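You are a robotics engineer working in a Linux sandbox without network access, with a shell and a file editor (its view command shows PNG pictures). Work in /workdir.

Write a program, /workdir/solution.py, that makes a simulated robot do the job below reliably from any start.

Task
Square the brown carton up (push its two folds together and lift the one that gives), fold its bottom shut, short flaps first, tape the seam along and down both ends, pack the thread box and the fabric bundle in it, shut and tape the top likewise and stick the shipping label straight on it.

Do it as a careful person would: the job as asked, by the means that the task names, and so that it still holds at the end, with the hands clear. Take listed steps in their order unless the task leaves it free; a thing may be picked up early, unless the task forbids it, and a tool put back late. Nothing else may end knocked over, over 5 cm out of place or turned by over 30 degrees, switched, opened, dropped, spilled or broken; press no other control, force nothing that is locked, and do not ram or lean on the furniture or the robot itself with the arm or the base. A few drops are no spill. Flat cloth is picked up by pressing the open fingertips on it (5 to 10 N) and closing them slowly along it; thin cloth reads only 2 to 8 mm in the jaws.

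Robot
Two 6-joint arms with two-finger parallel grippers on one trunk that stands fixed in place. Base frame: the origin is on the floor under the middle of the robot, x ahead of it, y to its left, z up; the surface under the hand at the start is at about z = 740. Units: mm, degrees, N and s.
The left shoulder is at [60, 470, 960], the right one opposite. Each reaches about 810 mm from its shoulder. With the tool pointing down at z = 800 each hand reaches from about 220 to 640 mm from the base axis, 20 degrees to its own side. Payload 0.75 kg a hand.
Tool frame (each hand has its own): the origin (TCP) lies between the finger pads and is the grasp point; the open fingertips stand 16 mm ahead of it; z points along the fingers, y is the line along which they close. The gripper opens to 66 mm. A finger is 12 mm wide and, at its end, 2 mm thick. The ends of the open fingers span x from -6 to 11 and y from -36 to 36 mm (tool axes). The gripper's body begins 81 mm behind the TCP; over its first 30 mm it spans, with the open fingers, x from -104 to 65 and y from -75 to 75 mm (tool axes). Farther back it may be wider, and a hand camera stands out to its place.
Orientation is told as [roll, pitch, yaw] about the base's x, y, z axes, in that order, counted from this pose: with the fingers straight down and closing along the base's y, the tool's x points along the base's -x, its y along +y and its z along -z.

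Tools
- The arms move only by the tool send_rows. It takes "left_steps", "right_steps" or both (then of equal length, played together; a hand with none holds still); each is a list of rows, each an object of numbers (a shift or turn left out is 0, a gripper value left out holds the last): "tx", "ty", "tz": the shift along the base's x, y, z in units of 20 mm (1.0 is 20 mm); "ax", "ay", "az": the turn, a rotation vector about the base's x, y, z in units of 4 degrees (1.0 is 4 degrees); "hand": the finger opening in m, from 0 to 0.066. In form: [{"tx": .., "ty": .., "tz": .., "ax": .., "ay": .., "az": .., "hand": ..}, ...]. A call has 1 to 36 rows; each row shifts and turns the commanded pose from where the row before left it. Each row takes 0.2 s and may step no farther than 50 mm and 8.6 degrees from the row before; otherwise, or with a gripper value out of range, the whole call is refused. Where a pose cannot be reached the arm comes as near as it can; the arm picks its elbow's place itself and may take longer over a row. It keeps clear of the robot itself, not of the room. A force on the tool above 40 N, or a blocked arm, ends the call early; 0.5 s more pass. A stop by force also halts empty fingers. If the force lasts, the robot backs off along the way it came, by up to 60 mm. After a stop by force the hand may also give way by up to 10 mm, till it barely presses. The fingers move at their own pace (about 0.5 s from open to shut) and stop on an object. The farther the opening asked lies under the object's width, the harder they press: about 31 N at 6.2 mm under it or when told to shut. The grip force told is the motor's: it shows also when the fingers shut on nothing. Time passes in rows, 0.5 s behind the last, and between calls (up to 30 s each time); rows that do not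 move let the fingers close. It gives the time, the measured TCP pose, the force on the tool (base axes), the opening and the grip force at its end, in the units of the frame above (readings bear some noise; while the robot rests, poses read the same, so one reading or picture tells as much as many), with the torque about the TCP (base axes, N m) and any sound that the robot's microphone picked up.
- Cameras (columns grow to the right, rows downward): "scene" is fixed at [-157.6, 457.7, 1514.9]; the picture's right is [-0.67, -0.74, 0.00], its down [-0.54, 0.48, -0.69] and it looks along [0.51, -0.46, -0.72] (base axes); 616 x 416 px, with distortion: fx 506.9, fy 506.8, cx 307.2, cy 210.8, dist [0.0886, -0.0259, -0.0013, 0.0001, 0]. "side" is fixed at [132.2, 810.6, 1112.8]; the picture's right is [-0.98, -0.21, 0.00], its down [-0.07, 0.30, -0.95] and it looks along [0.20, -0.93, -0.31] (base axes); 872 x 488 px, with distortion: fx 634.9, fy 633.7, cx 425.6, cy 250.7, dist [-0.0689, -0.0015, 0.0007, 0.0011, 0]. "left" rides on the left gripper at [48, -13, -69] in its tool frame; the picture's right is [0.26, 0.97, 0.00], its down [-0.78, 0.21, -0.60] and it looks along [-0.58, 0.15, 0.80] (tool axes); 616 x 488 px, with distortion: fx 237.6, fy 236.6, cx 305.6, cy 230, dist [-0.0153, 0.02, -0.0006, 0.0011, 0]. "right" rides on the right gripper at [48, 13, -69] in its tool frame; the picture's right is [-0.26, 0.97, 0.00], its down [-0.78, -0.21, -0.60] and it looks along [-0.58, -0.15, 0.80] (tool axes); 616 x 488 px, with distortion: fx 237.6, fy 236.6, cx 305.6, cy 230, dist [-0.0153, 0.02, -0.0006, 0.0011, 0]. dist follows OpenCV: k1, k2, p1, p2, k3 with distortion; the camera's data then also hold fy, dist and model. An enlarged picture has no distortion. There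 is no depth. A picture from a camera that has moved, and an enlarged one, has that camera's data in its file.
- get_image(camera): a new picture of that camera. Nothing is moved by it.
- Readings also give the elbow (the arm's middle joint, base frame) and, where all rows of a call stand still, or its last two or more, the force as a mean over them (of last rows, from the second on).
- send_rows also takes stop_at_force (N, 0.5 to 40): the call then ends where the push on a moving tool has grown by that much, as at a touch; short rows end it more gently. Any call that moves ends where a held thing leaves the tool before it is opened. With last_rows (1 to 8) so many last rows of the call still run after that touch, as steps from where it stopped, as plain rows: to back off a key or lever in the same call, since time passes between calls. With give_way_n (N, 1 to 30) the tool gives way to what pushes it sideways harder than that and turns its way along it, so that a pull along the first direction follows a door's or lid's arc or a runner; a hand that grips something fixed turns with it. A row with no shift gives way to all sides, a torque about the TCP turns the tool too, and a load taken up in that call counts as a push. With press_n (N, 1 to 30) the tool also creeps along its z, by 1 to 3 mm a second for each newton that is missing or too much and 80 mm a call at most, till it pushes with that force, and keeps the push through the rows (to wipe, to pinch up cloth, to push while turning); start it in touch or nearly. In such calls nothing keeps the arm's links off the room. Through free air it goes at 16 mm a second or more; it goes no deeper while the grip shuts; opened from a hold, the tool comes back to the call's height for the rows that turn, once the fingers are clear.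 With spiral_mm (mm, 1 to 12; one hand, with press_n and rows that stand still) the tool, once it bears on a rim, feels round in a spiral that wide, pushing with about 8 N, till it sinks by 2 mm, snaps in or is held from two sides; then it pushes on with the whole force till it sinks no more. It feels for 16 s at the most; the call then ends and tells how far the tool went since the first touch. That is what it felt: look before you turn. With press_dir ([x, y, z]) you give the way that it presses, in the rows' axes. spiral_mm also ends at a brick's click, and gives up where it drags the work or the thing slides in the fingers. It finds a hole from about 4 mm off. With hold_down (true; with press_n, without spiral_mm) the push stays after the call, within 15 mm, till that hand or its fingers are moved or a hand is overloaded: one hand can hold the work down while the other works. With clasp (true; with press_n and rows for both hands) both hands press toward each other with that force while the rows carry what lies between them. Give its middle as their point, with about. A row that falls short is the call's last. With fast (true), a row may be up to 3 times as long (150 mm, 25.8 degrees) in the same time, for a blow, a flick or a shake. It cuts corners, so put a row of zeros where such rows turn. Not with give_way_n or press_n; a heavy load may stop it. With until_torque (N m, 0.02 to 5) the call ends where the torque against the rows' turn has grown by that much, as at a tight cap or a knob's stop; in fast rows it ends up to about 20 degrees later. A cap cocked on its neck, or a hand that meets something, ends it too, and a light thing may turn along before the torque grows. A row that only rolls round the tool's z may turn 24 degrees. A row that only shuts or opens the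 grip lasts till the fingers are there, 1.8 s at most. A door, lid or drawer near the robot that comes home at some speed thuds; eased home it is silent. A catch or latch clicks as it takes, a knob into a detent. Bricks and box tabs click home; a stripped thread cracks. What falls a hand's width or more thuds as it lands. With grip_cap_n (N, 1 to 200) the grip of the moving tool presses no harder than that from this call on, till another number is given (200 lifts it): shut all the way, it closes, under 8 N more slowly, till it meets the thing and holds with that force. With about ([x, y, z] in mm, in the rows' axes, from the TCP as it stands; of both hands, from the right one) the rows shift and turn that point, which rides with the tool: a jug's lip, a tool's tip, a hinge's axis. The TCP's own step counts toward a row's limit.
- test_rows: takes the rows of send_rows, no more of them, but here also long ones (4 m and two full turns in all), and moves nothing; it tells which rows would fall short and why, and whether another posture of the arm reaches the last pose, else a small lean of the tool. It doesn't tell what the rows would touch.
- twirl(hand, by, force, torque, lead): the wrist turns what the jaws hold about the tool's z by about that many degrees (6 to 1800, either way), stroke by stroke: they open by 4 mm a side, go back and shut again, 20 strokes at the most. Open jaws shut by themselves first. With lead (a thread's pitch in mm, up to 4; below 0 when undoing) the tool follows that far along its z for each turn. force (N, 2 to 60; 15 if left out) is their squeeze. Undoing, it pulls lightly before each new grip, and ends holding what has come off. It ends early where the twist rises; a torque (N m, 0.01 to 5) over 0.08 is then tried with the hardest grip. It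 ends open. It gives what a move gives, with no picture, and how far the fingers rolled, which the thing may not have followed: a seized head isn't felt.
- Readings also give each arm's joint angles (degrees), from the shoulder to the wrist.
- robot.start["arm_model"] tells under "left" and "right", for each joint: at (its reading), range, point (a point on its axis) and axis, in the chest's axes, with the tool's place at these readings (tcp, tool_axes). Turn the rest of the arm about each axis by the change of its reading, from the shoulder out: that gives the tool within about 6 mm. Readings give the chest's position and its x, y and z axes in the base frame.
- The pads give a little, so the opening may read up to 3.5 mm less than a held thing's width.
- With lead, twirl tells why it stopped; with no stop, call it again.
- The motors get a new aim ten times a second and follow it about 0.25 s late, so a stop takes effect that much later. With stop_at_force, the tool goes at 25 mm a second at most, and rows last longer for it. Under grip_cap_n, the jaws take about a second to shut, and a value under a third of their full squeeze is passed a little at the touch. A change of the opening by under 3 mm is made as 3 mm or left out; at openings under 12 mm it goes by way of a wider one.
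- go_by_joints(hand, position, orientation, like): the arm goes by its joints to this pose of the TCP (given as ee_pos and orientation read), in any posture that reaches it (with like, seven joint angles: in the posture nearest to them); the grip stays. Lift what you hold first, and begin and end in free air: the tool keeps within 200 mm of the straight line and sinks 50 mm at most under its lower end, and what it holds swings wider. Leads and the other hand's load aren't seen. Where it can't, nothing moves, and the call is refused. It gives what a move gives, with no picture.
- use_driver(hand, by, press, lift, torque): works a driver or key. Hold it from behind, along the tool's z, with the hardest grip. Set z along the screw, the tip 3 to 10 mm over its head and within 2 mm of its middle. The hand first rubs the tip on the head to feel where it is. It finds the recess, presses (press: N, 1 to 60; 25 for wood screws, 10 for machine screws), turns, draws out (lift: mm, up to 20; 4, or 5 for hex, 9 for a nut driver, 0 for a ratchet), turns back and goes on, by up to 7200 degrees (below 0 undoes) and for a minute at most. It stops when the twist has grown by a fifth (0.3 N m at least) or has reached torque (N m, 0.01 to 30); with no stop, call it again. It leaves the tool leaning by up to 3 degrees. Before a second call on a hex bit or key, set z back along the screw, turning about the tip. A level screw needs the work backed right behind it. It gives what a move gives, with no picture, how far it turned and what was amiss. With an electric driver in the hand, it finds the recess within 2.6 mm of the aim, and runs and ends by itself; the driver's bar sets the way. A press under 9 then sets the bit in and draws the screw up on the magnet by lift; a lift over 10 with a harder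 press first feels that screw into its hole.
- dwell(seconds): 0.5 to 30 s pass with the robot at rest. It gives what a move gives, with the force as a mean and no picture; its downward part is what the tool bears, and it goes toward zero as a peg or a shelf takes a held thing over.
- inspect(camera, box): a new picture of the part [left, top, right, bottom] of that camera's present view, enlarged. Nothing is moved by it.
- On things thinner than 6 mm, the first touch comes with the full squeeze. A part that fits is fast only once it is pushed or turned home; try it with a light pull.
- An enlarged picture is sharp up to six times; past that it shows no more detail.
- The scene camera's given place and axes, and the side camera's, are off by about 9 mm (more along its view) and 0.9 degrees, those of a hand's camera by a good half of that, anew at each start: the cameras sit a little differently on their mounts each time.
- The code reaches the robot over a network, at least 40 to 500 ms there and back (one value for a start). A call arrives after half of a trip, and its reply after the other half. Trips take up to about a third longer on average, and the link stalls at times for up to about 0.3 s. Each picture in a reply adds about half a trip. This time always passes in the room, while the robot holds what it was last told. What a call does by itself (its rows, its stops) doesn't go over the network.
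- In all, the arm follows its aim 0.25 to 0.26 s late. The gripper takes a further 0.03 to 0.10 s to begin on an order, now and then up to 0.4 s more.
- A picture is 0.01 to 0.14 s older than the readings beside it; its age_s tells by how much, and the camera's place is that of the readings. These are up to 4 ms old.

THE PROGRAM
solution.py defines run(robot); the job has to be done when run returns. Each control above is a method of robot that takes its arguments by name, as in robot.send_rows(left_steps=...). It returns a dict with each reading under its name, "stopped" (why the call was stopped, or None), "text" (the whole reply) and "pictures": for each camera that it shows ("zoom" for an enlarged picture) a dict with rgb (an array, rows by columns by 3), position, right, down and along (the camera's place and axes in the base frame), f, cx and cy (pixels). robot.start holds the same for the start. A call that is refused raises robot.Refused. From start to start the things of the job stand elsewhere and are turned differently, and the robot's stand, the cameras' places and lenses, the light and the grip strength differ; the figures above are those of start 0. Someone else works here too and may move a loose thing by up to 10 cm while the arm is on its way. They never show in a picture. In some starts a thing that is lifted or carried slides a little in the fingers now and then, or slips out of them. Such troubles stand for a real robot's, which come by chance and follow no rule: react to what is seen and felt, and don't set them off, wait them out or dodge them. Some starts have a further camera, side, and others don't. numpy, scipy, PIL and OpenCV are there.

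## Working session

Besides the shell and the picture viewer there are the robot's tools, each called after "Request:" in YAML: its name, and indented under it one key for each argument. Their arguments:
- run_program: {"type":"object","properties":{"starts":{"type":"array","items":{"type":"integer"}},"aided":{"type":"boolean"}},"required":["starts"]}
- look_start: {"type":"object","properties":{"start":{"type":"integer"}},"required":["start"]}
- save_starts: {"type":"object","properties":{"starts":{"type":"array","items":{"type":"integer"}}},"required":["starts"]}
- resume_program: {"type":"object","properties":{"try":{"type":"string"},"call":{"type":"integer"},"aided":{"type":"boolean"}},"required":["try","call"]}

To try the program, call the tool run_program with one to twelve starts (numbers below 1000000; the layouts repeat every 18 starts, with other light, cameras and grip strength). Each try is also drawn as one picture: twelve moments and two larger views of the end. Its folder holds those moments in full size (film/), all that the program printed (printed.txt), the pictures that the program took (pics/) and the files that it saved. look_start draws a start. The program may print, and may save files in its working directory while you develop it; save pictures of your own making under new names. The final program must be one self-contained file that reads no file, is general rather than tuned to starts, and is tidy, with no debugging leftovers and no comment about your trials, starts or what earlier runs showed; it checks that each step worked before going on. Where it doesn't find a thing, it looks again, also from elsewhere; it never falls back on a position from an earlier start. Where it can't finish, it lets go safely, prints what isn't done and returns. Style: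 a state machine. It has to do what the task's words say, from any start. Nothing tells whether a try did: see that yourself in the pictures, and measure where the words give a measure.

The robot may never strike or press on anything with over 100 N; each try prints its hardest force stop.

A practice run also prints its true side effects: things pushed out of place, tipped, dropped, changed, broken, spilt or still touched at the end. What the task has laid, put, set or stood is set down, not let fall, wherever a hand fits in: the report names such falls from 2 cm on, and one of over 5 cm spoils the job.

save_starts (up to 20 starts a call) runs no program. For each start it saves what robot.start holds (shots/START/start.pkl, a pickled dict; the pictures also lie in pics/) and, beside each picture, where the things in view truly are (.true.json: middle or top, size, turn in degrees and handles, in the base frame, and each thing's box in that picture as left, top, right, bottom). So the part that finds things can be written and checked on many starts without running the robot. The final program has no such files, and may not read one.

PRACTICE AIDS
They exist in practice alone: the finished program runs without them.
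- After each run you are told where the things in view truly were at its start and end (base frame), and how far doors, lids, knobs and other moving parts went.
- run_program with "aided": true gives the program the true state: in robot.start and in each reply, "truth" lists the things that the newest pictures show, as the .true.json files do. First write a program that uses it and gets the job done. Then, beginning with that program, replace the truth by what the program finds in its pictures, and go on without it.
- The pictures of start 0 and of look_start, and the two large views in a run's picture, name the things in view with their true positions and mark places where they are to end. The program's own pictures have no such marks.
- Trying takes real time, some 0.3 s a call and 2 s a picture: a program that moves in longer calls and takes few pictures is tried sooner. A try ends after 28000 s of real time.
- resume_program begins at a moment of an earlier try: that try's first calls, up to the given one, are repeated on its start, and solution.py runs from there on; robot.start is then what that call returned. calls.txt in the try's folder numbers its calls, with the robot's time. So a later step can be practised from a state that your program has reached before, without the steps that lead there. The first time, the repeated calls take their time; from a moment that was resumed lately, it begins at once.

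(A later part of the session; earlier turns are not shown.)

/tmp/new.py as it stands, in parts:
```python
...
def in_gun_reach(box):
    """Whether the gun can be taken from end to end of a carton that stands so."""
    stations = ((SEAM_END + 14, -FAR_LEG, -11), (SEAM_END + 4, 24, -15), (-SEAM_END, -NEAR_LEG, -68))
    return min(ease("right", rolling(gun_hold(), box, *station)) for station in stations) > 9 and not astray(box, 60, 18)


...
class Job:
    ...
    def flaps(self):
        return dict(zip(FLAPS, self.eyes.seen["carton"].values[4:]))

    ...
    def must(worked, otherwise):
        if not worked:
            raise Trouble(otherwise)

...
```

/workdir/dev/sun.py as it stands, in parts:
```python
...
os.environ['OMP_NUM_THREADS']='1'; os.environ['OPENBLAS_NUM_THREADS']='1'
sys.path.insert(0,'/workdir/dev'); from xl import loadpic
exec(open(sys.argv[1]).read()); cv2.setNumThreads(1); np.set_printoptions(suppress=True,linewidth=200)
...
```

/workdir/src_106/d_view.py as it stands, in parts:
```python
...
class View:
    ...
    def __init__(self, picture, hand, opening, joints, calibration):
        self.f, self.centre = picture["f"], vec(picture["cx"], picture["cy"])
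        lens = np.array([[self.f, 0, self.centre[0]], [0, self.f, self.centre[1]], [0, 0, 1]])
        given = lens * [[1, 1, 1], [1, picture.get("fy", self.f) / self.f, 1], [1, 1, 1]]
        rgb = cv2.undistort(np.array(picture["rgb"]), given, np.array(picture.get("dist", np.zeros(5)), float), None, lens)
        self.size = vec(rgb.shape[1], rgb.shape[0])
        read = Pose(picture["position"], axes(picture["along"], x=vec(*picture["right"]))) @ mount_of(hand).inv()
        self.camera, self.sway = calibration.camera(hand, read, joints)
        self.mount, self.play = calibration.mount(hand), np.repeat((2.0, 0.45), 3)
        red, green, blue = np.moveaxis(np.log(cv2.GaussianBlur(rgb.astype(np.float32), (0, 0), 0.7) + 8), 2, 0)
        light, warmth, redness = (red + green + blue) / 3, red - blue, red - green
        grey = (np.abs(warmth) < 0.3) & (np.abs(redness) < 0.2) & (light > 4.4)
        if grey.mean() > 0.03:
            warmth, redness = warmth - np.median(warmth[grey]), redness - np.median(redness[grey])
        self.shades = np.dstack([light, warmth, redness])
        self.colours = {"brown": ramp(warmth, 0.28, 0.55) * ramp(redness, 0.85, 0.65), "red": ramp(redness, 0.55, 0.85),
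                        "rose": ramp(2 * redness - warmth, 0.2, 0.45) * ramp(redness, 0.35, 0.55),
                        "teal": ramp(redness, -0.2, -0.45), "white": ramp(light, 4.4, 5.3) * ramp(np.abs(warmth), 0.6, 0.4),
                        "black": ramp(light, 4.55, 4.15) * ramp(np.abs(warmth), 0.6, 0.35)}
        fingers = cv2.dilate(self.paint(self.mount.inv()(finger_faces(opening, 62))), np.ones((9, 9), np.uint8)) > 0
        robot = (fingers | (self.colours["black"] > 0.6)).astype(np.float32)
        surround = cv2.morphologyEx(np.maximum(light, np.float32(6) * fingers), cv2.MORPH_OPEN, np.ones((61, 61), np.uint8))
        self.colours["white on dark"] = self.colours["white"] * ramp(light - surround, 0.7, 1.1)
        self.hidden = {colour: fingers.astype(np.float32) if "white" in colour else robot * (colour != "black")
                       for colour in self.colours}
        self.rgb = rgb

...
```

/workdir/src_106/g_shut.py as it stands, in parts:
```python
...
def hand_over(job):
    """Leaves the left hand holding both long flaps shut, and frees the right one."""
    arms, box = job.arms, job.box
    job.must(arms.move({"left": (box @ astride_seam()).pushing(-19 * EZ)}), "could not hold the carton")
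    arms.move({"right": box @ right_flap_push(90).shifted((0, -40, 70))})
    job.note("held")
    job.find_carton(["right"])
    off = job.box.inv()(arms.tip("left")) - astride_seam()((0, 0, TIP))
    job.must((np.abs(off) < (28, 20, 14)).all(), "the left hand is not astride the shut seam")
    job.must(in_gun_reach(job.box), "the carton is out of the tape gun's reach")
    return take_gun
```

View /tmp/a.png

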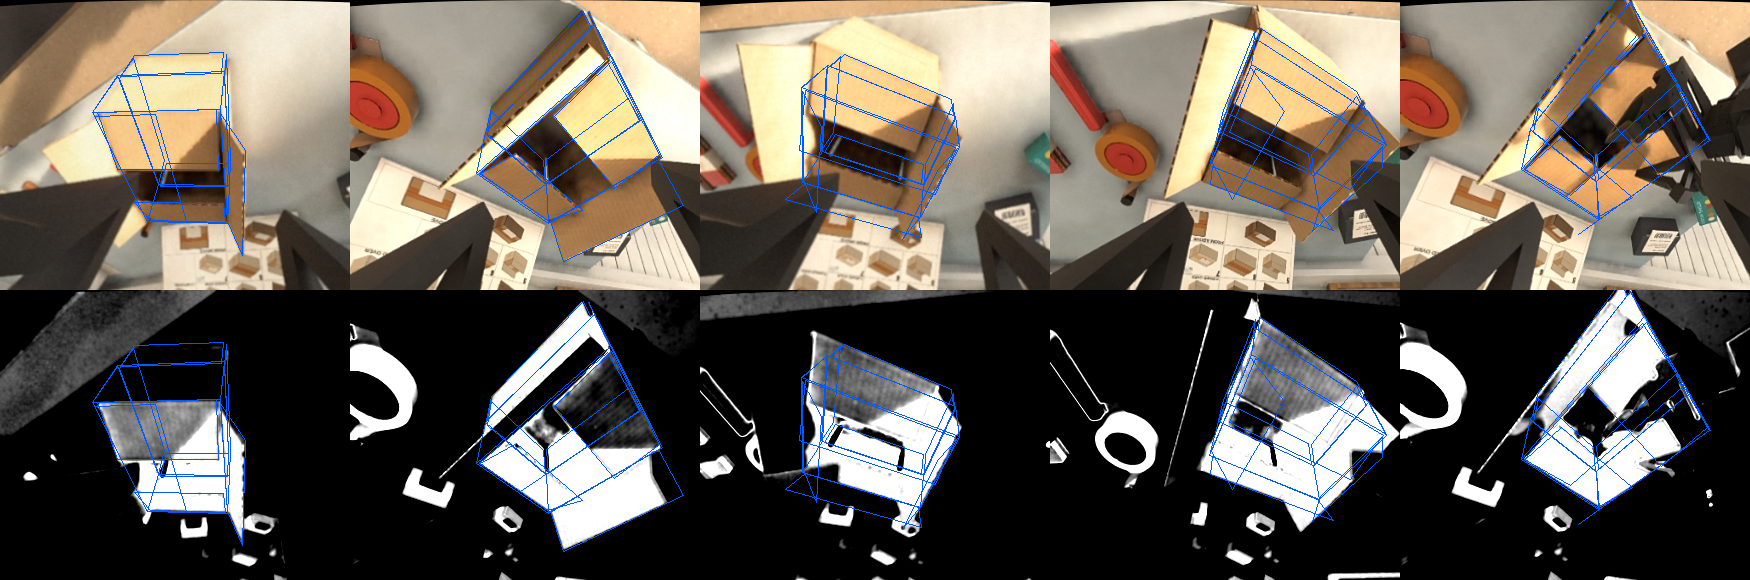

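```bash
cd /workdir && cat > /tmp/e.py <<'E'
import sys; sys.path.insert(0,'/workdir/dev'); from sub import sub
sub('d_view.py','''        self.colours = {"brown": ramp(warmth, 0.28, 0.55) * ramp(redness, 0.85, 0.65), "red": ramp(redness, 0.55, 0.85),
''','''        bleached = ramp(red, 5.47, 5.53) * ramp(1.5 * green - blue - 0.5 * red, 0.09, 0.14)  # board in the sun: pale yellow
        self.colours = {"brown": np.maximum(ramp(warmth, 0.28, 0.55), bleached) * ramp(redness, 0.85, 0.65),
                        "red": ramp(redness, 0.55, 0.85),
''')
sub('g_shut.py','''    job.must(in_gun_reach(job.box), "the carton is out of the tape gun's reach")
''','''    job.must(job.flaps["right"] > 30, "the right flap stands open")
    job.must(in_gun_reach(job.box), "the carton is out of the tape gun's reach")
''')
E
python3 /tmp/e.py; python3 dev/build.py /tmp/new.py; python3 dev/sun.py /tmp/new.py 106_start266 142,143 150,151 180 155,156 115,116 122,123 97,98
cat > /tmp/p.py <<'E'
import glob,cv2,numpy as np,os
from multiprocessing import Pool
cv2.setNumThreads(1)
def ramp(v,a,b): return np.clip((v-a)/(b-a),0,1)
def one(f):
    rgb=cv2.imread(f)[:,:,::-1]; red,green,blue=np.moveaxis(np.log(cv2.GaussianBlur(rgb.astype(np.float32),(0,0),0.7)[::2,::2]+8),2,0)
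    light,w,r=(red+green+blue)/3,red-blue,red-green; g=(abs(w)<0.3)&(abs(r)<0.2)&(light>4.4)
    if g.mean()>0.03: w=w-np.median(w[g])
    b=ramp(red,5.47,5.53)*ramp(1.5*green-blue-0.5*red,0.09,0.14)
    return int(4*np.maximum(b-ramp(w,0.28,0.55),0).sum()),f
fs=[f for r in('093','097','098','100','102','103','104','106') for f in sorted(glob.glob('/workdir/runs/%s_start*/pics/*.png'%r))[::2] if f.endswith(('left.png','right.png'))]
R=Pool(2).map(one,fs,20); D={}
for n,f in R: D.setdefault(f.split('/')[3],[]).append((n,os.path.basename(f)))
for d,l in sorted(D.items(),key=lambda x:-max(x[1])[0])[:16]: print(d,int(np.median([n for n,_ in l])),sorted(l)[-2:])
E
time python3 /tmp/p.py
```

```text
2112 lines; longest 125
150,151 [400. -52. -24.  89. -21. -32.  75.  81.] 0.9 804
155,156 [396. -50. -24.  89. -19. -35.  75.  80.] 0.92 779
122,123 [401. -53. -24.  85. -20. -32.  -8.  -7.] 0.9 701
142,143 [393. -63. -24.  90. -23. -29.  75.  72.] 0.9 663
180 [381. -63. -17.  88.  88. -32.  86.  91.] 0.85 257
115,116 [398. -51. -24.  84. -21. -32. -10.  -7.] 0.95 760
97,98 [386. -16. -89.  86.  -1.   4.  -5.  -4.] 0.88 592
106_start266 7669 [(29655, '525_left.png'), (45761, '058_left.png')]
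102_start228 2238 [(18855, '170_right.png'), (28618, '350_right.png')]
106_start251 16 [(23540, '291_right.png'), (27200, '361_right.png')]
093_start204 561 [(10738, '000_left.png'), (22144, '374_right.png')]
103_start234 96 [(11878, '541_left.png'), (12310, '530_left.png')]
103_start230 1509 [(9214, '088_left.png'), (9349, '061_left.png')]
097_start213 176 [(5797, '363_right.png'), (7674, '290_right.png')]
106_start252 1126 [(5586, '092_left.png'), (6686, '061_left.png')]
103_start232 265 [(5779, '250_left.png'), (6567, '019_left.png')]
093_start207 65 [(3434, '457_right.png'), (5885, '521_right.png')]
104_start238 1 [(3407, '183_right.png'), (5357, '344_right.png')]
103_start233 27 [(3218, '181_right.png'), (5314, '085_left.png')]
100_start236 0 [(4841, '343_right.png'), (5024, '325_right.png')]
098_start200 2 [(2858, '189_left.png'), (4958, '442_right.png')]
097_start214 613 [(3276, '268_left.png'), (4650, '091_right.png')]
100_start223 0 [(3673, '175_right.png'), (4595, '343_right.png')]
real	0m32.133s
user	0m49.887s
sys	0m9.765s
```

View /tmp/a.png

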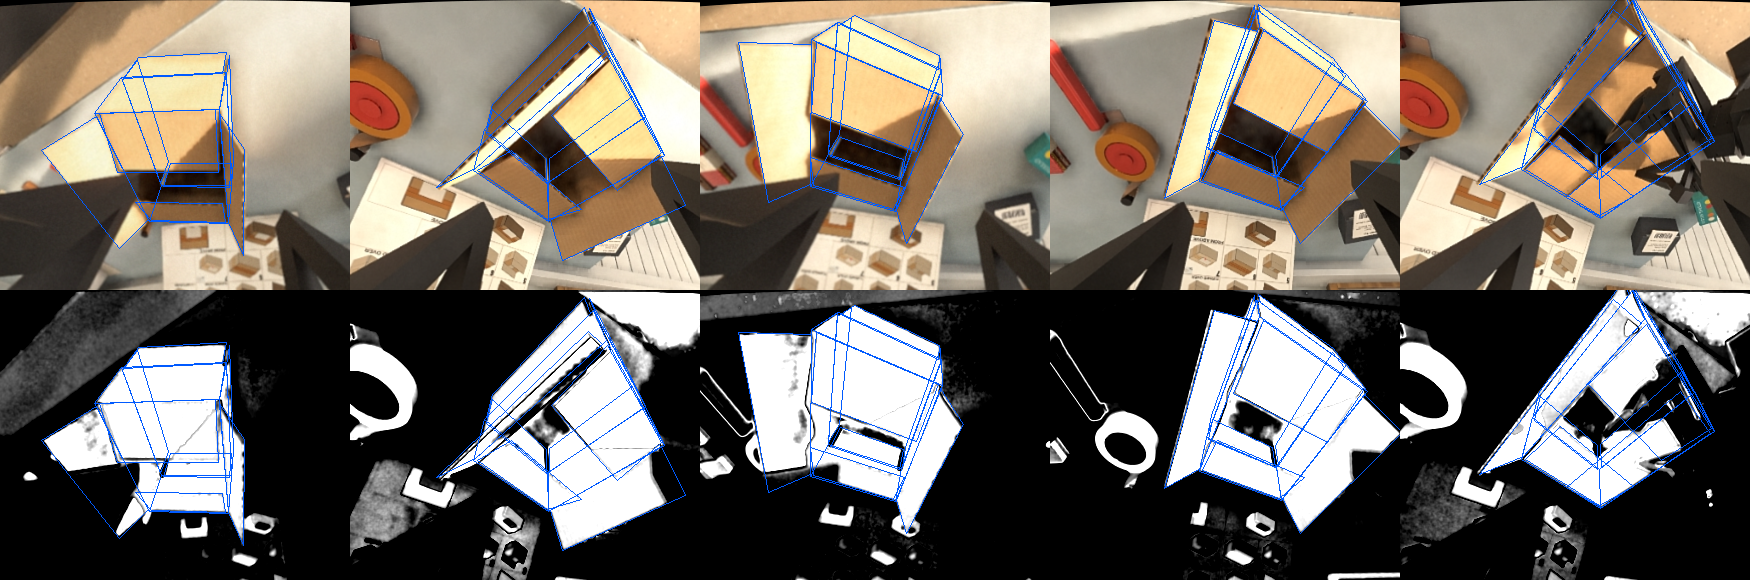

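```bash
cd /workdir && diff <(cat good_106.py) /tmp/new.py; cat dev/sun.py; ls runs 2>/dev/null | tail -5; ls
```

```text
668c668,670
<         self.colours = {"brown": ramp(warmth, 0.28, 0.55) * ramp(redness, 0.85, 0.65), "red": ramp(redness, 0.55, 0.85),
---
>         bleached = ramp(red, 5.47, 5.53) * ramp(1.5 * green - blue - 0.5 * red, 0.09, 0.14)  # board in the sun: pale yellow
>         self.colours = {"brown": np.maximum(ramp(warmth, 0.28, 0.55), bleached) * ramp(redness, 0.85, 0.65),
>                         "red": ramp(redness, 0.55, 0.85),
1402a1405
>     job.must(job.flaps["right"] > 30, "the right flap stands open")
"""sun.py prog run pics..: colour masks and carton fits"""
import sys,glob,os,json
os.environ['OMP_NUM_THREADS']='1'; os.environ['OPENBLAS_NUM_THREADS']='1'
sys.path.insert(0,'/workdir/dev'); from xl import loadpic
exec(open(sys.argv[1]).read()); cv2.setNumThreads(1); np.set_printoptions(suppress=True,linewidth=200)
from multiprocessing import Pool
def mk(f):
    hand=f[:-4].split('_')[-1]; p=loadpic(f); read=Pose(p['position'],axes(p['along'],x=vec(*p['right'])))@mount_of(hand).inv()
    v=View(p,hand,66,inverse(hand,read),Calibration()); v.raw=cv2.undistort(p['rgb'],np.array([[p['f'],0,p['cx']],[0,p['fy'],p['cy']],[0,0,1]]),p['dist'],None,np.array([[p['f'],0,p['cx']],[0,p['f'],p['cy']],[0,0,1]])); return v
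def one(spec):
    vs=[mk(glob.glob('/workdir/runs/%s/pics/%03d_*.png'%(sys.argv[2],int(n)))[0]) for n in spec.split(',')]
    fit=search([STANCES['bottom']],vs,vec(396,-50,900),140); ims=[]
    for v,c in zip(vs,fit.cameras):
        im=v.raw.copy(); m=np.dstack([v.colours['brown']*255]*3).astype(np.uint8)
        for f in v.project(c.inv()(fit.shape.faces(fit.values))):
            for t in(im,m): cv2.polylines(t,[f.round().astype(np.int32)],True,(0,90,255),1)
        ims.append(np.vstack([im[:290,90:440],m[:290,90:440]]))
    print(spec,fit.values.round(),round(fit.found,2),round(fit.merit)); return ims
if __name__=='__main__':
    ims=sum(Pool(2).map(one,sys.argv[3:]),[]); cv2.imwrite('/tmp/a.png',np.hstack(ims[:5])[:,:,::-1])
106_start250
106_start251
106_start252
106_start254
106_start266
dev
good_097.py
good_100.py
good_102.py
good_104.py
good_106.py
pics
runs
shots
solution.py
src
src_082
src_090
src_096
src_100
src_103
src_106
src_before_vision
start0
tl.py
```

```bash
cd /workdir && cat src/d_view.py && grep -n "def hand_over" -A40 src/g_shut.py
```

```text
# ---------------------------------------------------------------- fitting faces to pictures

def ramp(values, low, high):
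    return np.clip((values - low) / (high - low), 0, 1)


def sample(image, points):
    """The image's values at an array of rows by columns of points."""
    points = points.astype(np.float32)
    return cv2.remap(image, points[..., 0], points[..., 1], cv2.INTER_LINEAR, borderMode=cv2.BORDER_REPLICATE)


def mount_of(hand):
    """Where a hand's camera is meant to sit, in the tool's frame."""
    side = SIDE[hand]
    return Pose((47.8, -13.4 * side, -68.5), axes((-0.577, 0.155 * side, 0.802), x=vec(0.259 * side, 0.966, 0)))


class Calibration:
    """What the pictures have told of each arm's errors, in degrees: six of its joints and three of its camera."""

    def __init__(self):
        blocks = []
        for hand in HANDS:
            q = inverse(hand, Pose((380, 150 * SIDE[hand], 850), DOWN))
            shifts = np.array([forward(hand, q + e[:6]).p - forward(hand, q).p for e in np.eye(9)]) / 5
            blocks.append(np.linalg.inv(np.diag(vec(1.3, 0.9, 0.8, 2.8, 1.5, 2.6, 0.4, 0.4, 0.4) ** -2) + shifts @ shifts.T))
        self.errors, self.prior = np.zeros(18), block_diag(*blocks)
        self.root = np.linalg.cholesky(self.prior)  # of the errors' covariance
        self.seats = {hand: [] for hand in HANDS}   # the camera's places as the fingertips have shown them

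    def of(self, hand, change=0.0):
        return (self.errors + change).reshape(2, 9)[HANDS.index(hand)]

    def mount(self, hand, change=0.0):
        seat = np.median(self.seats[hand], axis=0) if self.seats[hand] else mount_of(hand).p
        return Pose(seat, mount_of(hand).R).turned(self.of(hand, change)[6:], vec(0, 0, TIP))

    def camera(self, hand, read, q):
        """The camera's pose for these readings, and how it sways with what is not known yet."""
        here, *others = [read @ skew(hand, q, self.of(hand, change)[:6]) @ self.mount(hand, change)
                         for change in np.vstack([np.zeros(18), 0.01 * self.root.T])]
        return here, 100 * np.array([np.r_[off.p, turn_of(off.R)] for off in (here.inv() @ other for other in others)]).T

    def learn(self, change, covariance):
        self.errors = self.errors + self.root @ change
        self.root = np.linalg.cholesky(self.root @ covariance @ self.root.T + 0.003 * self.prior)


class View:
    """A hand camera's picture without its distortion, told apart by colours."""

    def __init__(self, picture, hand, opening, joints, calibration):
        self.f, self.centre = picture["f"], vec(picture["cx"], picture["cy"])
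        lens = np.array([[self.f, 0, self.centre[0]], [0, self.f, self.centre[1]], [0, 0, 1]])
        given = lens * [[1, 1, 1], [1, picture.get("fy", self.f) / self.f, 1], [1, 1, 1]]
        rgb = cv2.undistort(np.array(picture["rgb"]), given, np.array(picture.get("dist", np.zeros(5)), float), None, lens)
        self.size = vec(rgb.shape[1], rgb.shape[0])
        read = Pose(picture["position"], axes(picture["along"], x=vec(*picture["right"]))) @ mount_of(hand).inv()
        self.camera, self.sway = calibration.camera(hand, read, joints)
        self.mount, self.play = calibration.mount(hand), np.repeat((2.0, 0.45), 3)
        red, green, blue = np.moveaxis(np.log(cv2.GaussianBlur(rgb.astype(np.float32), (0, 0), 0.7) + 8), 2, 0)
        light, warmth, redness = (red + green + blue) / 3, red - blue, red - green
        grey = (np.abs(warmth) < 0.3) & (np.abs(redness) < 0.2) & (light > 4.4)
        if grey.mean() > 0.03:
            warmth, redness = warmth - np.median(warmth[grey]), redness - np.median(redness[grey])
        self.shades = np.dstack([light, warmth, redness])
        bleached = ramp(red, 5.47, 5.53) * ramp(1.5 * green - blue - 0.5 * red, 0.09, 0.14)  # board in the sun: pale yellow
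        self.colours = {"brown": np.maximum(ramp(warmth, 0.28, 0.55), bleached) * ramp(redness, 0.85, 0.65),
                        "red": ramp(redness, 0.55, 0.85),
                        "rose": ramp(2 * redness - warmth, 0.2, 0.45) * ramp(redness, 0.35, 0.55),
                        "teal": ramp(redness, -0.2, -0.45), "white": ramp(light, 4.4, 5.3) * ramp(np.abs(warmth), 0.6, 0.4),
                        "black": ramp(light, 4.55, 4.15) * ramp(np.abs(warmth), 0.6, 0.35)}
        fingers = cv2.dilate(self.paint(self.mount.inv()(finger_faces(opening, 62))), np.ones((9, 9), np.uint8)) > 0
        robot = (fingers | (self.colours["black"] > 0.6)).astype(np.float32)
        surround = cv2.morphologyEx(np.maximum(light, np.float32(6) * fingers), cv2.MORPH_OPEN, np.ones((61, 61), np.uint8))
        self.colours["white on dark"] = self.colours["white"] * ramp(light - surround, 0.7, 1.1)
        self.hidden = {colour: fingers.astype(np.float32) if "white" in colour else robot * (colour != "black")
                       for colour in self.colours}
        self.rgb = rgb

    def seen_from(self, camera, play=(0.5, 0.3)):
        """The same picture with the camera's pose known but for this play, in mm and degrees."""
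        view = copy(self)
        view.camera, view.sway, view.play = camera, 0 * self.sway, np.repeat(play, 3)
        return view

    def project(self, points):
        """Where points of the camera's frame lie in the picture."""
        return self.centre + self.f * points[..., :2] / np.maximum(points[..., 2:], 4)

    def paint(self, faces):
        mask = np.zeros(self.size[::-1].astype(int), np.uint8)
        for face in self.project(faces):
            cv2.fillConvexPoly(mask, np.round(face * 16).astype(np.int32), 1, shift=4)
        return mask

    def depth(self, faces, points):
        """How far off the nearest of the faces is behind each of these points of the picture."""
        rays = np.column_stack([(points - self.centre) / self.f, np.ones(len(points))])
        normals = np.cross(faces[:, 1] - faces[:, 0], faces[:, 2] - faces[:, 1])
        offsets = np.sum(normals * faces[:, 0], axis=1)
        sides = np.cross(faces, np.roll(faces, -1, axis=1)) * np.sign(offsets)[:, None, None]
        slopes = normals @ rays.T
        inside = (sides @ rays.T >= 0).all(axis=1) & (slopes != 0)
        return np.where(inside, offsets[:, None] / np.where(inside, slopes, 1), np.inf).min(axis=0)

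    def edges(self, faces):
        """Points on the visible edges: their shares of the corners, places, normals, and whether they are outline."""
        corners = faces.reshape(-1, 3)
        index = np.arange(len(corners)).reshape(faces.shape[:2])
        a, b = index.ravel(), np.roll(index, -1, axis=1).ravel()
        length = np.linalg.norm(self.project(corners[a]) - self.project(corners[b]), axis=1)
        counts = np.ceil(np.minimum(length / 7, 60)).astype(int)
        a, b = np.repeat(a, counts), np.repeat(b, counts)
        share = np.concatenate([(np.arange(n) + 0.5) / max(n, 1) for n in counts])[:, None]
        spots = corners[a] + share * (corners[b] - corners[a])
        points = self.project(spots)
        normals = (self.project(spots + 1e-3 * (corners[b] - corners[a])) - points) @ [[0, -1], [1, 0]]
        normals /= np.linalg.norm(normals, axis=1, keepdims=True) + 1e-12
        probes = np.vstack([points, points + 2.5 * normals, points - 2.5 * normals])
        here, before, behind = self.depth(faces, probes).reshape(3, -1)
        before, behind = np.isfinite(before), np.isfinite(behind)
        in_picture = (np.abs(points - self.size / 2) < self.size / 2 - 9).all(axis=1)
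        keep = in_picture & (spots[:, 2] > 25) & (here > spots[:, 2] - 3) & (before | behind)
        normals[before] *= -1
        return (a[keep], b[keep], share[keep]), points[keep], normals[keep], (before != behind)[keep]

    def outline(self, faces):
        """Points on the faces' outline, in the camera's frame, and their normals in the picture."""
        (a, b, share), _, normals, outline = self.edges(faces)
        corners = faces.reshape(-1, 3)
        return (corners[a] + share * (corners[b] - corners[a]))[outline], normals[outline]

    def steps(self, colour, points, normals, outline, reach):
        """How much like an edge the picture is at each pixel along the normals; nan where that can't be seen."""
        glare = 0.5 if colour == "white" else -0.7  # pixels by which the colour reaches beyond the outline
        spots = points[:, None] + (np.arange(-reach - 2, reach + 3) + glare * outline[:, None])[..., None] * normals[:, None]
        like, shades, hidden = (sample(image, spots) for image in (self.colours[colour], self.shades, self.hidden[colour]))

        def drop(v):
            return (v[:, :-4] + 1.5 * v[:, 1:-3] - 1.5 * v[:, 3:-1] - v[:, 4:]) / 2.5

        contrast = np.minimum(np.linalg.norm(drop(shades), axis=2), 0.7)
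        steps = np.where(outline[:, None], np.minimum(drop(like) + 0.5 * contrast, 3 * drop(like)),
                         1.5 * (colour != "black") * contrast * np.maximum(like[:, :-4], like[:, 4:]))
        return np.where(hidden[:, :-4] + hidden[:, 2:-2] + hidden[:, 4:] > 0.3, np.nan, steps)

    def match(self, faces, colour):
        """How well faces in the camera's frame match the picture: the evidence, and outline points found and sought."""
        _, points, normals, outline = self.edges(faces)
        if not len(points):
            return 0.0, 0, 0
        steps = self.steps(colour, points, normals, outline, 1).max(axis=1)
        seen = np.isfinite(steps)
        area = ((2 * self.colours[colour] - 1) * (1 - self.hidden[colour]))[self.paint(faces) > 0].sum()
        evidence = area / 80 + np.sum(np.minimum(steps[seen], 0.7) - 0.14)
        return evidence, np.sum(steps[seen & outline] > 0.25), np.sum(seen & outline)


class Fit:
    """A shape with its edges moved onto those in the views, and the cameras as they fit best.

    An edge is looked for within each of the reaches in turn. The more trust, the less the given values change.
    """

    def __init__(self, shape, values, views, reaches=(22, 16, 12, 8, 5, 4, 3), after=None, trust=1.0):
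        self.shape, self.views, self.spreads = shape, views, shape.spreads / trust
        count, plays = len(values), block_diag(*(np.diag(view.play) for view in views))
        sways = [np.hstack([view.sway, play]) for view, play in zip(views, np.split(plays, len(views)))]
        self.change = np.r_[np.zeros(count), after.change[count:] if after else np.zeros(sways[0].shape[1])]
        self.covariance = np.eye(len(self.change))
        for reach in (*reaches, None):
            self.values = values + self.change[:count] * self.spreads
            offs = [sway @ self.change[count:] for sway in sways]
            self.cameras = [view.camera @ Pose(off[:3], turn(off[3:])) for view, off in zip(views, offs)]
            if reach:
                self.improve(sways, reach)
        evidence, self.found, self.sought = self.judge(self.values)
        self.merit = evidence * self.found

    def improve(self, sways, reach):
        count = len(self.values)
        trials = np.array([self.shape.faces(self.values + step * self.spreads)
                           for step in 1e-3 * np.eye(count + 1, count, -1)])
        slopes, misses, weights = [np.zeros((0, len(self.change)))], [[]], [[]]
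        for view, camera, sway in zip(self.views, self.cameras, sways):
            local = camera.inv()(trials)
            local = np.vstack([local, [Pose(e[:3], turn(e[3:])).inv()(local[0]) for e in 1e-3 * np.eye(6)]])
            (a, b, share), points, normals, outline = view.edges(local[0])
            if not len(points):
                continue
            steps = np.nan_to_num(view.steps(self.shape.colour, points, normals, outline, reach + 1))
            inner = steps[:, 1:-1]
            peaks = np.where((inner >= steps[:, :-2]) & (inner >= steps[:, 2:]), inner, 0)
            best = np.argmax(np.minimum(peaks, 0.6) * (1 - 0.6 * np.abs(np.arange(-reach, reach + 1)) / reach), axis=1)
            rows = np.arange(len(best))
            before, peak, behind = (steps[rows, best + i] for i in range(3))
            corners = local.reshape(len(local), -1, 3)
            spots = view.project(corners[1:, a] + share * (corners[1:, b] - corners[1:, a]))
            moved = 1e3 * np.sum((spots - points) * normals, axis=2).T
            slopes.append(np.hstack([moved[:, :count], moved[:, count:] @ sway]))
            between_pixels = 0.5 * (before - behind) / np.minimum(before - 2 * peak + behind, -1e-3)
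            misses.append(best - reach + np.clip(between_pixels, -0.5, 0.5))
            weights.append(ramp(peaks[rows, best], 0.1, 0.4) * np.where(outline, 0.12, 0.05 if reach < 10 else 0.01))
        slopes, misses, weights, step = np.vstack(slopes), np.concatenate(misses), np.concatenate(weights), 0 * self.change
        for scale in (reach, reach / 2, reach / 3, reach / 4):
            weighted = slopes.T * weights / (1 + ((misses - slopes @ step) / scale) ** 2)
            self.covariance = np.linalg.inv(weighted @ slopes + np.eye(len(step)))
            step = self.covariance @ (weighted @ misses - self.change)
        self.change = self.change + step

    def judge(self, values):
        """The evidence for these values in all views, and which share is found of how many points of the outline."""
        faces = self.shape.faces(values)
        evidence, found, sought = np.sum([view.match(camera.inv()(faces), self.shape.colour)
                                          for view, camera in zip(self.views, self.cameras)], axis=0)
        return evidence, found / (sought + 5), sought

    def in_sight(self):
        """Which share of the corners is in the picture and clear of the fingers, in the best view."""
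        corners = self.shape.faces(self.values)[:, :4].reshape(1, -1, 3)
        hidden = [sample(np.pad(view.hidden["white"], 1, constant_values=1), 1 + view.project(camera.inv()(corners)))
                  for view, camera in zip(self.views, self.cameras)]
        return 1 - min(map(np.mean, hidden))

    def refined(self):
        """Tries each of the shape's hinges at all its angles, and fits again."""
        values = self.values
        for index, angles in self.shape.ranges.items():
            trials = [values] + [np.r_[values[:index], angle, values[index + 1:]] for angle in angles]
            values = max(trials, key=lambda trial: self.judge(trial)[0])
        return max(self, Fit(self.shape, values, self.views, (12, 8, 5, 4, 3), self), key=lambda fit: fit.merit)


def candidates(faces, views, colour, low, high, yaws, count):
    """The likeliest x, y and yaw, within a part of the table, of faces that are given at x, y and yaw 0."""
    middles = faces.mean(axis=1, keepdims=True)
    inner = (middles + 0.75 * (faces[:, ::faces.shape[1] // 4] - middles)).reshape(-1, 3)
    places = np.array([(x, y, 0) for x in np.arange(low[0], high[0], 10) for y in np.arange(low[1], high[1], 10)])
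    scores = np.zeros((len(yaws), len(places)))
    for view in views:
        hidden = view.hidden[colour]
        like = np.pad(view.colours[colour] * (1 - hidden) + 0.35 * hidden, 1, constant_values=0.35)
        shifts = (places - places.mean(axis=0)) @ view.camera.R
        for score, yaw in zip(scores, yaws):
            seen_from = view.camera.inv() @ Pose(places.mean(axis=0), rz(yaw))
            spots, normals = view.outline(seen_from(faces))
            some = slice(None, None, 1 + len(spots) // 40)
            spots, outward = spots[some], np.pad(normals[some], ((0, 0), (0, 1)))
            for sign, points in ((0.4, seen_from(inner)), (0.6, spots - 7 * outward), (-1, spots + 9 * outward)):
                if len(points):
                    score += sign * sample(like, 1 + view.project(shifts[:, None] + points)).mean(axis=1)
    found = []
    for _ in range(count):
        k, i = np.unravel_index(scores.argmax(), scores.shape)
        found.append(vec(*places[i, :2], yaws[k]))
        scores[np.ix_(np.abs(wrap(yaws - yaws[k])) < 25, np.linalg.norm(places - places[i], axis=1) < 40)] = -9
    return found


def vantage(target, azimuth, elevation, distance):
    """The tool pose from which a hand's camera sees the target just over the fingertips."""
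    back = rz(azimuth) @ (cos(elevation), 0, sin(elevation))
    R = axes(-back, x=rz(azimuth) @ (sin(elevation), 0, -cos(elevation))) @ ry(17)
    return Pose(target + distance * back - R @ (48, 0, -69), R)
202:def hand_over(job):
203-    """Leaves the left hand holding both long flaps shut, and frees the right one."""
204-    arms, box = job.arms, job.box
205-    job.must(arms.move({"left": (box @ astride_seam()).pushing(-19 * EZ)}), "could not hold the carton")
206-    arms.move({"right": box @ right_flap_push(90).shifted((0, -40, 70))})
207-    job.note("held")
208-    job.find_carton(["right"])
209-    off = job.box.inv()(arms.tip("left")) - astride_seam()((0, 0, TIP))
210-    job.must((np.abs(off) < (28, 20, 14)).all(), "the left hand is not astride the shut seam")
211-    job.must(job.flaps["right"] > 30, "the right flap stands open")
212-    job.must(in_gun_reach(job.box), "the carton is out of the tape gun's reach")
213-    return take_gun
```

```bash
cd /workdir && cat > dev/newbrown.py <<'EOF'
import sys,glob,os
os.environ['OMP_NUM_THREADS']='1'
import numpy as np, cv2
def ramp(v,a,b): return np.clip((v-a)/(b-a),0,1)
ims=[]
for spec in sys.argv[1:]:
    r,n=spec.split(':')
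    f=glob.glob('/workdir/runs/%s/pics/%03d_*.png'%(r,int(n)))[0]
    rgb=cv2.imread(f)[:,:,::-1]
    red,green,blue=np.moveaxis(np.log(cv2.GaussianBlur(rgb.astype(np.float32),(0,0),0.7)+8),2,0)
    light,warmth,redness=(red+green+blue)/3,red-blue,red-green
    grey=(np.abs(warmth)<0.3)&(np.abs(redness)<0.2)&(light>4.4)
    if grey.mean()>0.03: warmth,redness=warmth-np.median(warmth[grey]),redness-np.median(redness[grey])
    bl=ramp(red,5.47,5.53)*ramp(1.5*green-blue-0.5*red,0.09,0.14)
    old=ramp(warmth,0.28,0.55)*ramp(redness,0.85,0.65); new=np.maximum(ramp(warmth,0.28,0.55),bl)*ramp(redness,0.85,0.65)
    m=np.dstack([new,old,old])*255
    im=np.vstack([rgb,m.astype(np.uint8)]).copy()
    cv2.putText(im,spec,(5,20),0,0.7,(0,0,255),2)
    ims.append(cv2.resize(im,None,fx=0.55,fy=0.55,interpolation=cv2.INTER_AREA))
n=5
while len(ims)%n: ims.append(ims[0]*0)
cv2.imwrite('/tmp/a.png',np.vstack([np.hstack(ims[i:i+n]) for i in range(0,len(ims),n)])[:,:,::-1])
EOF
python3 dev/newbrown.py 102_start228:170 102_start228:350 106_start251:291 106_start251:361 093_start204:374 103_start234:530 103_start230:61 106_start252:61 103_start232:19 103_start232:250; nproc; uptime
```

```text
2
 07:09:46 up 21:39,  0 users,  load average: 0.81, 0.74, 0.84
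```

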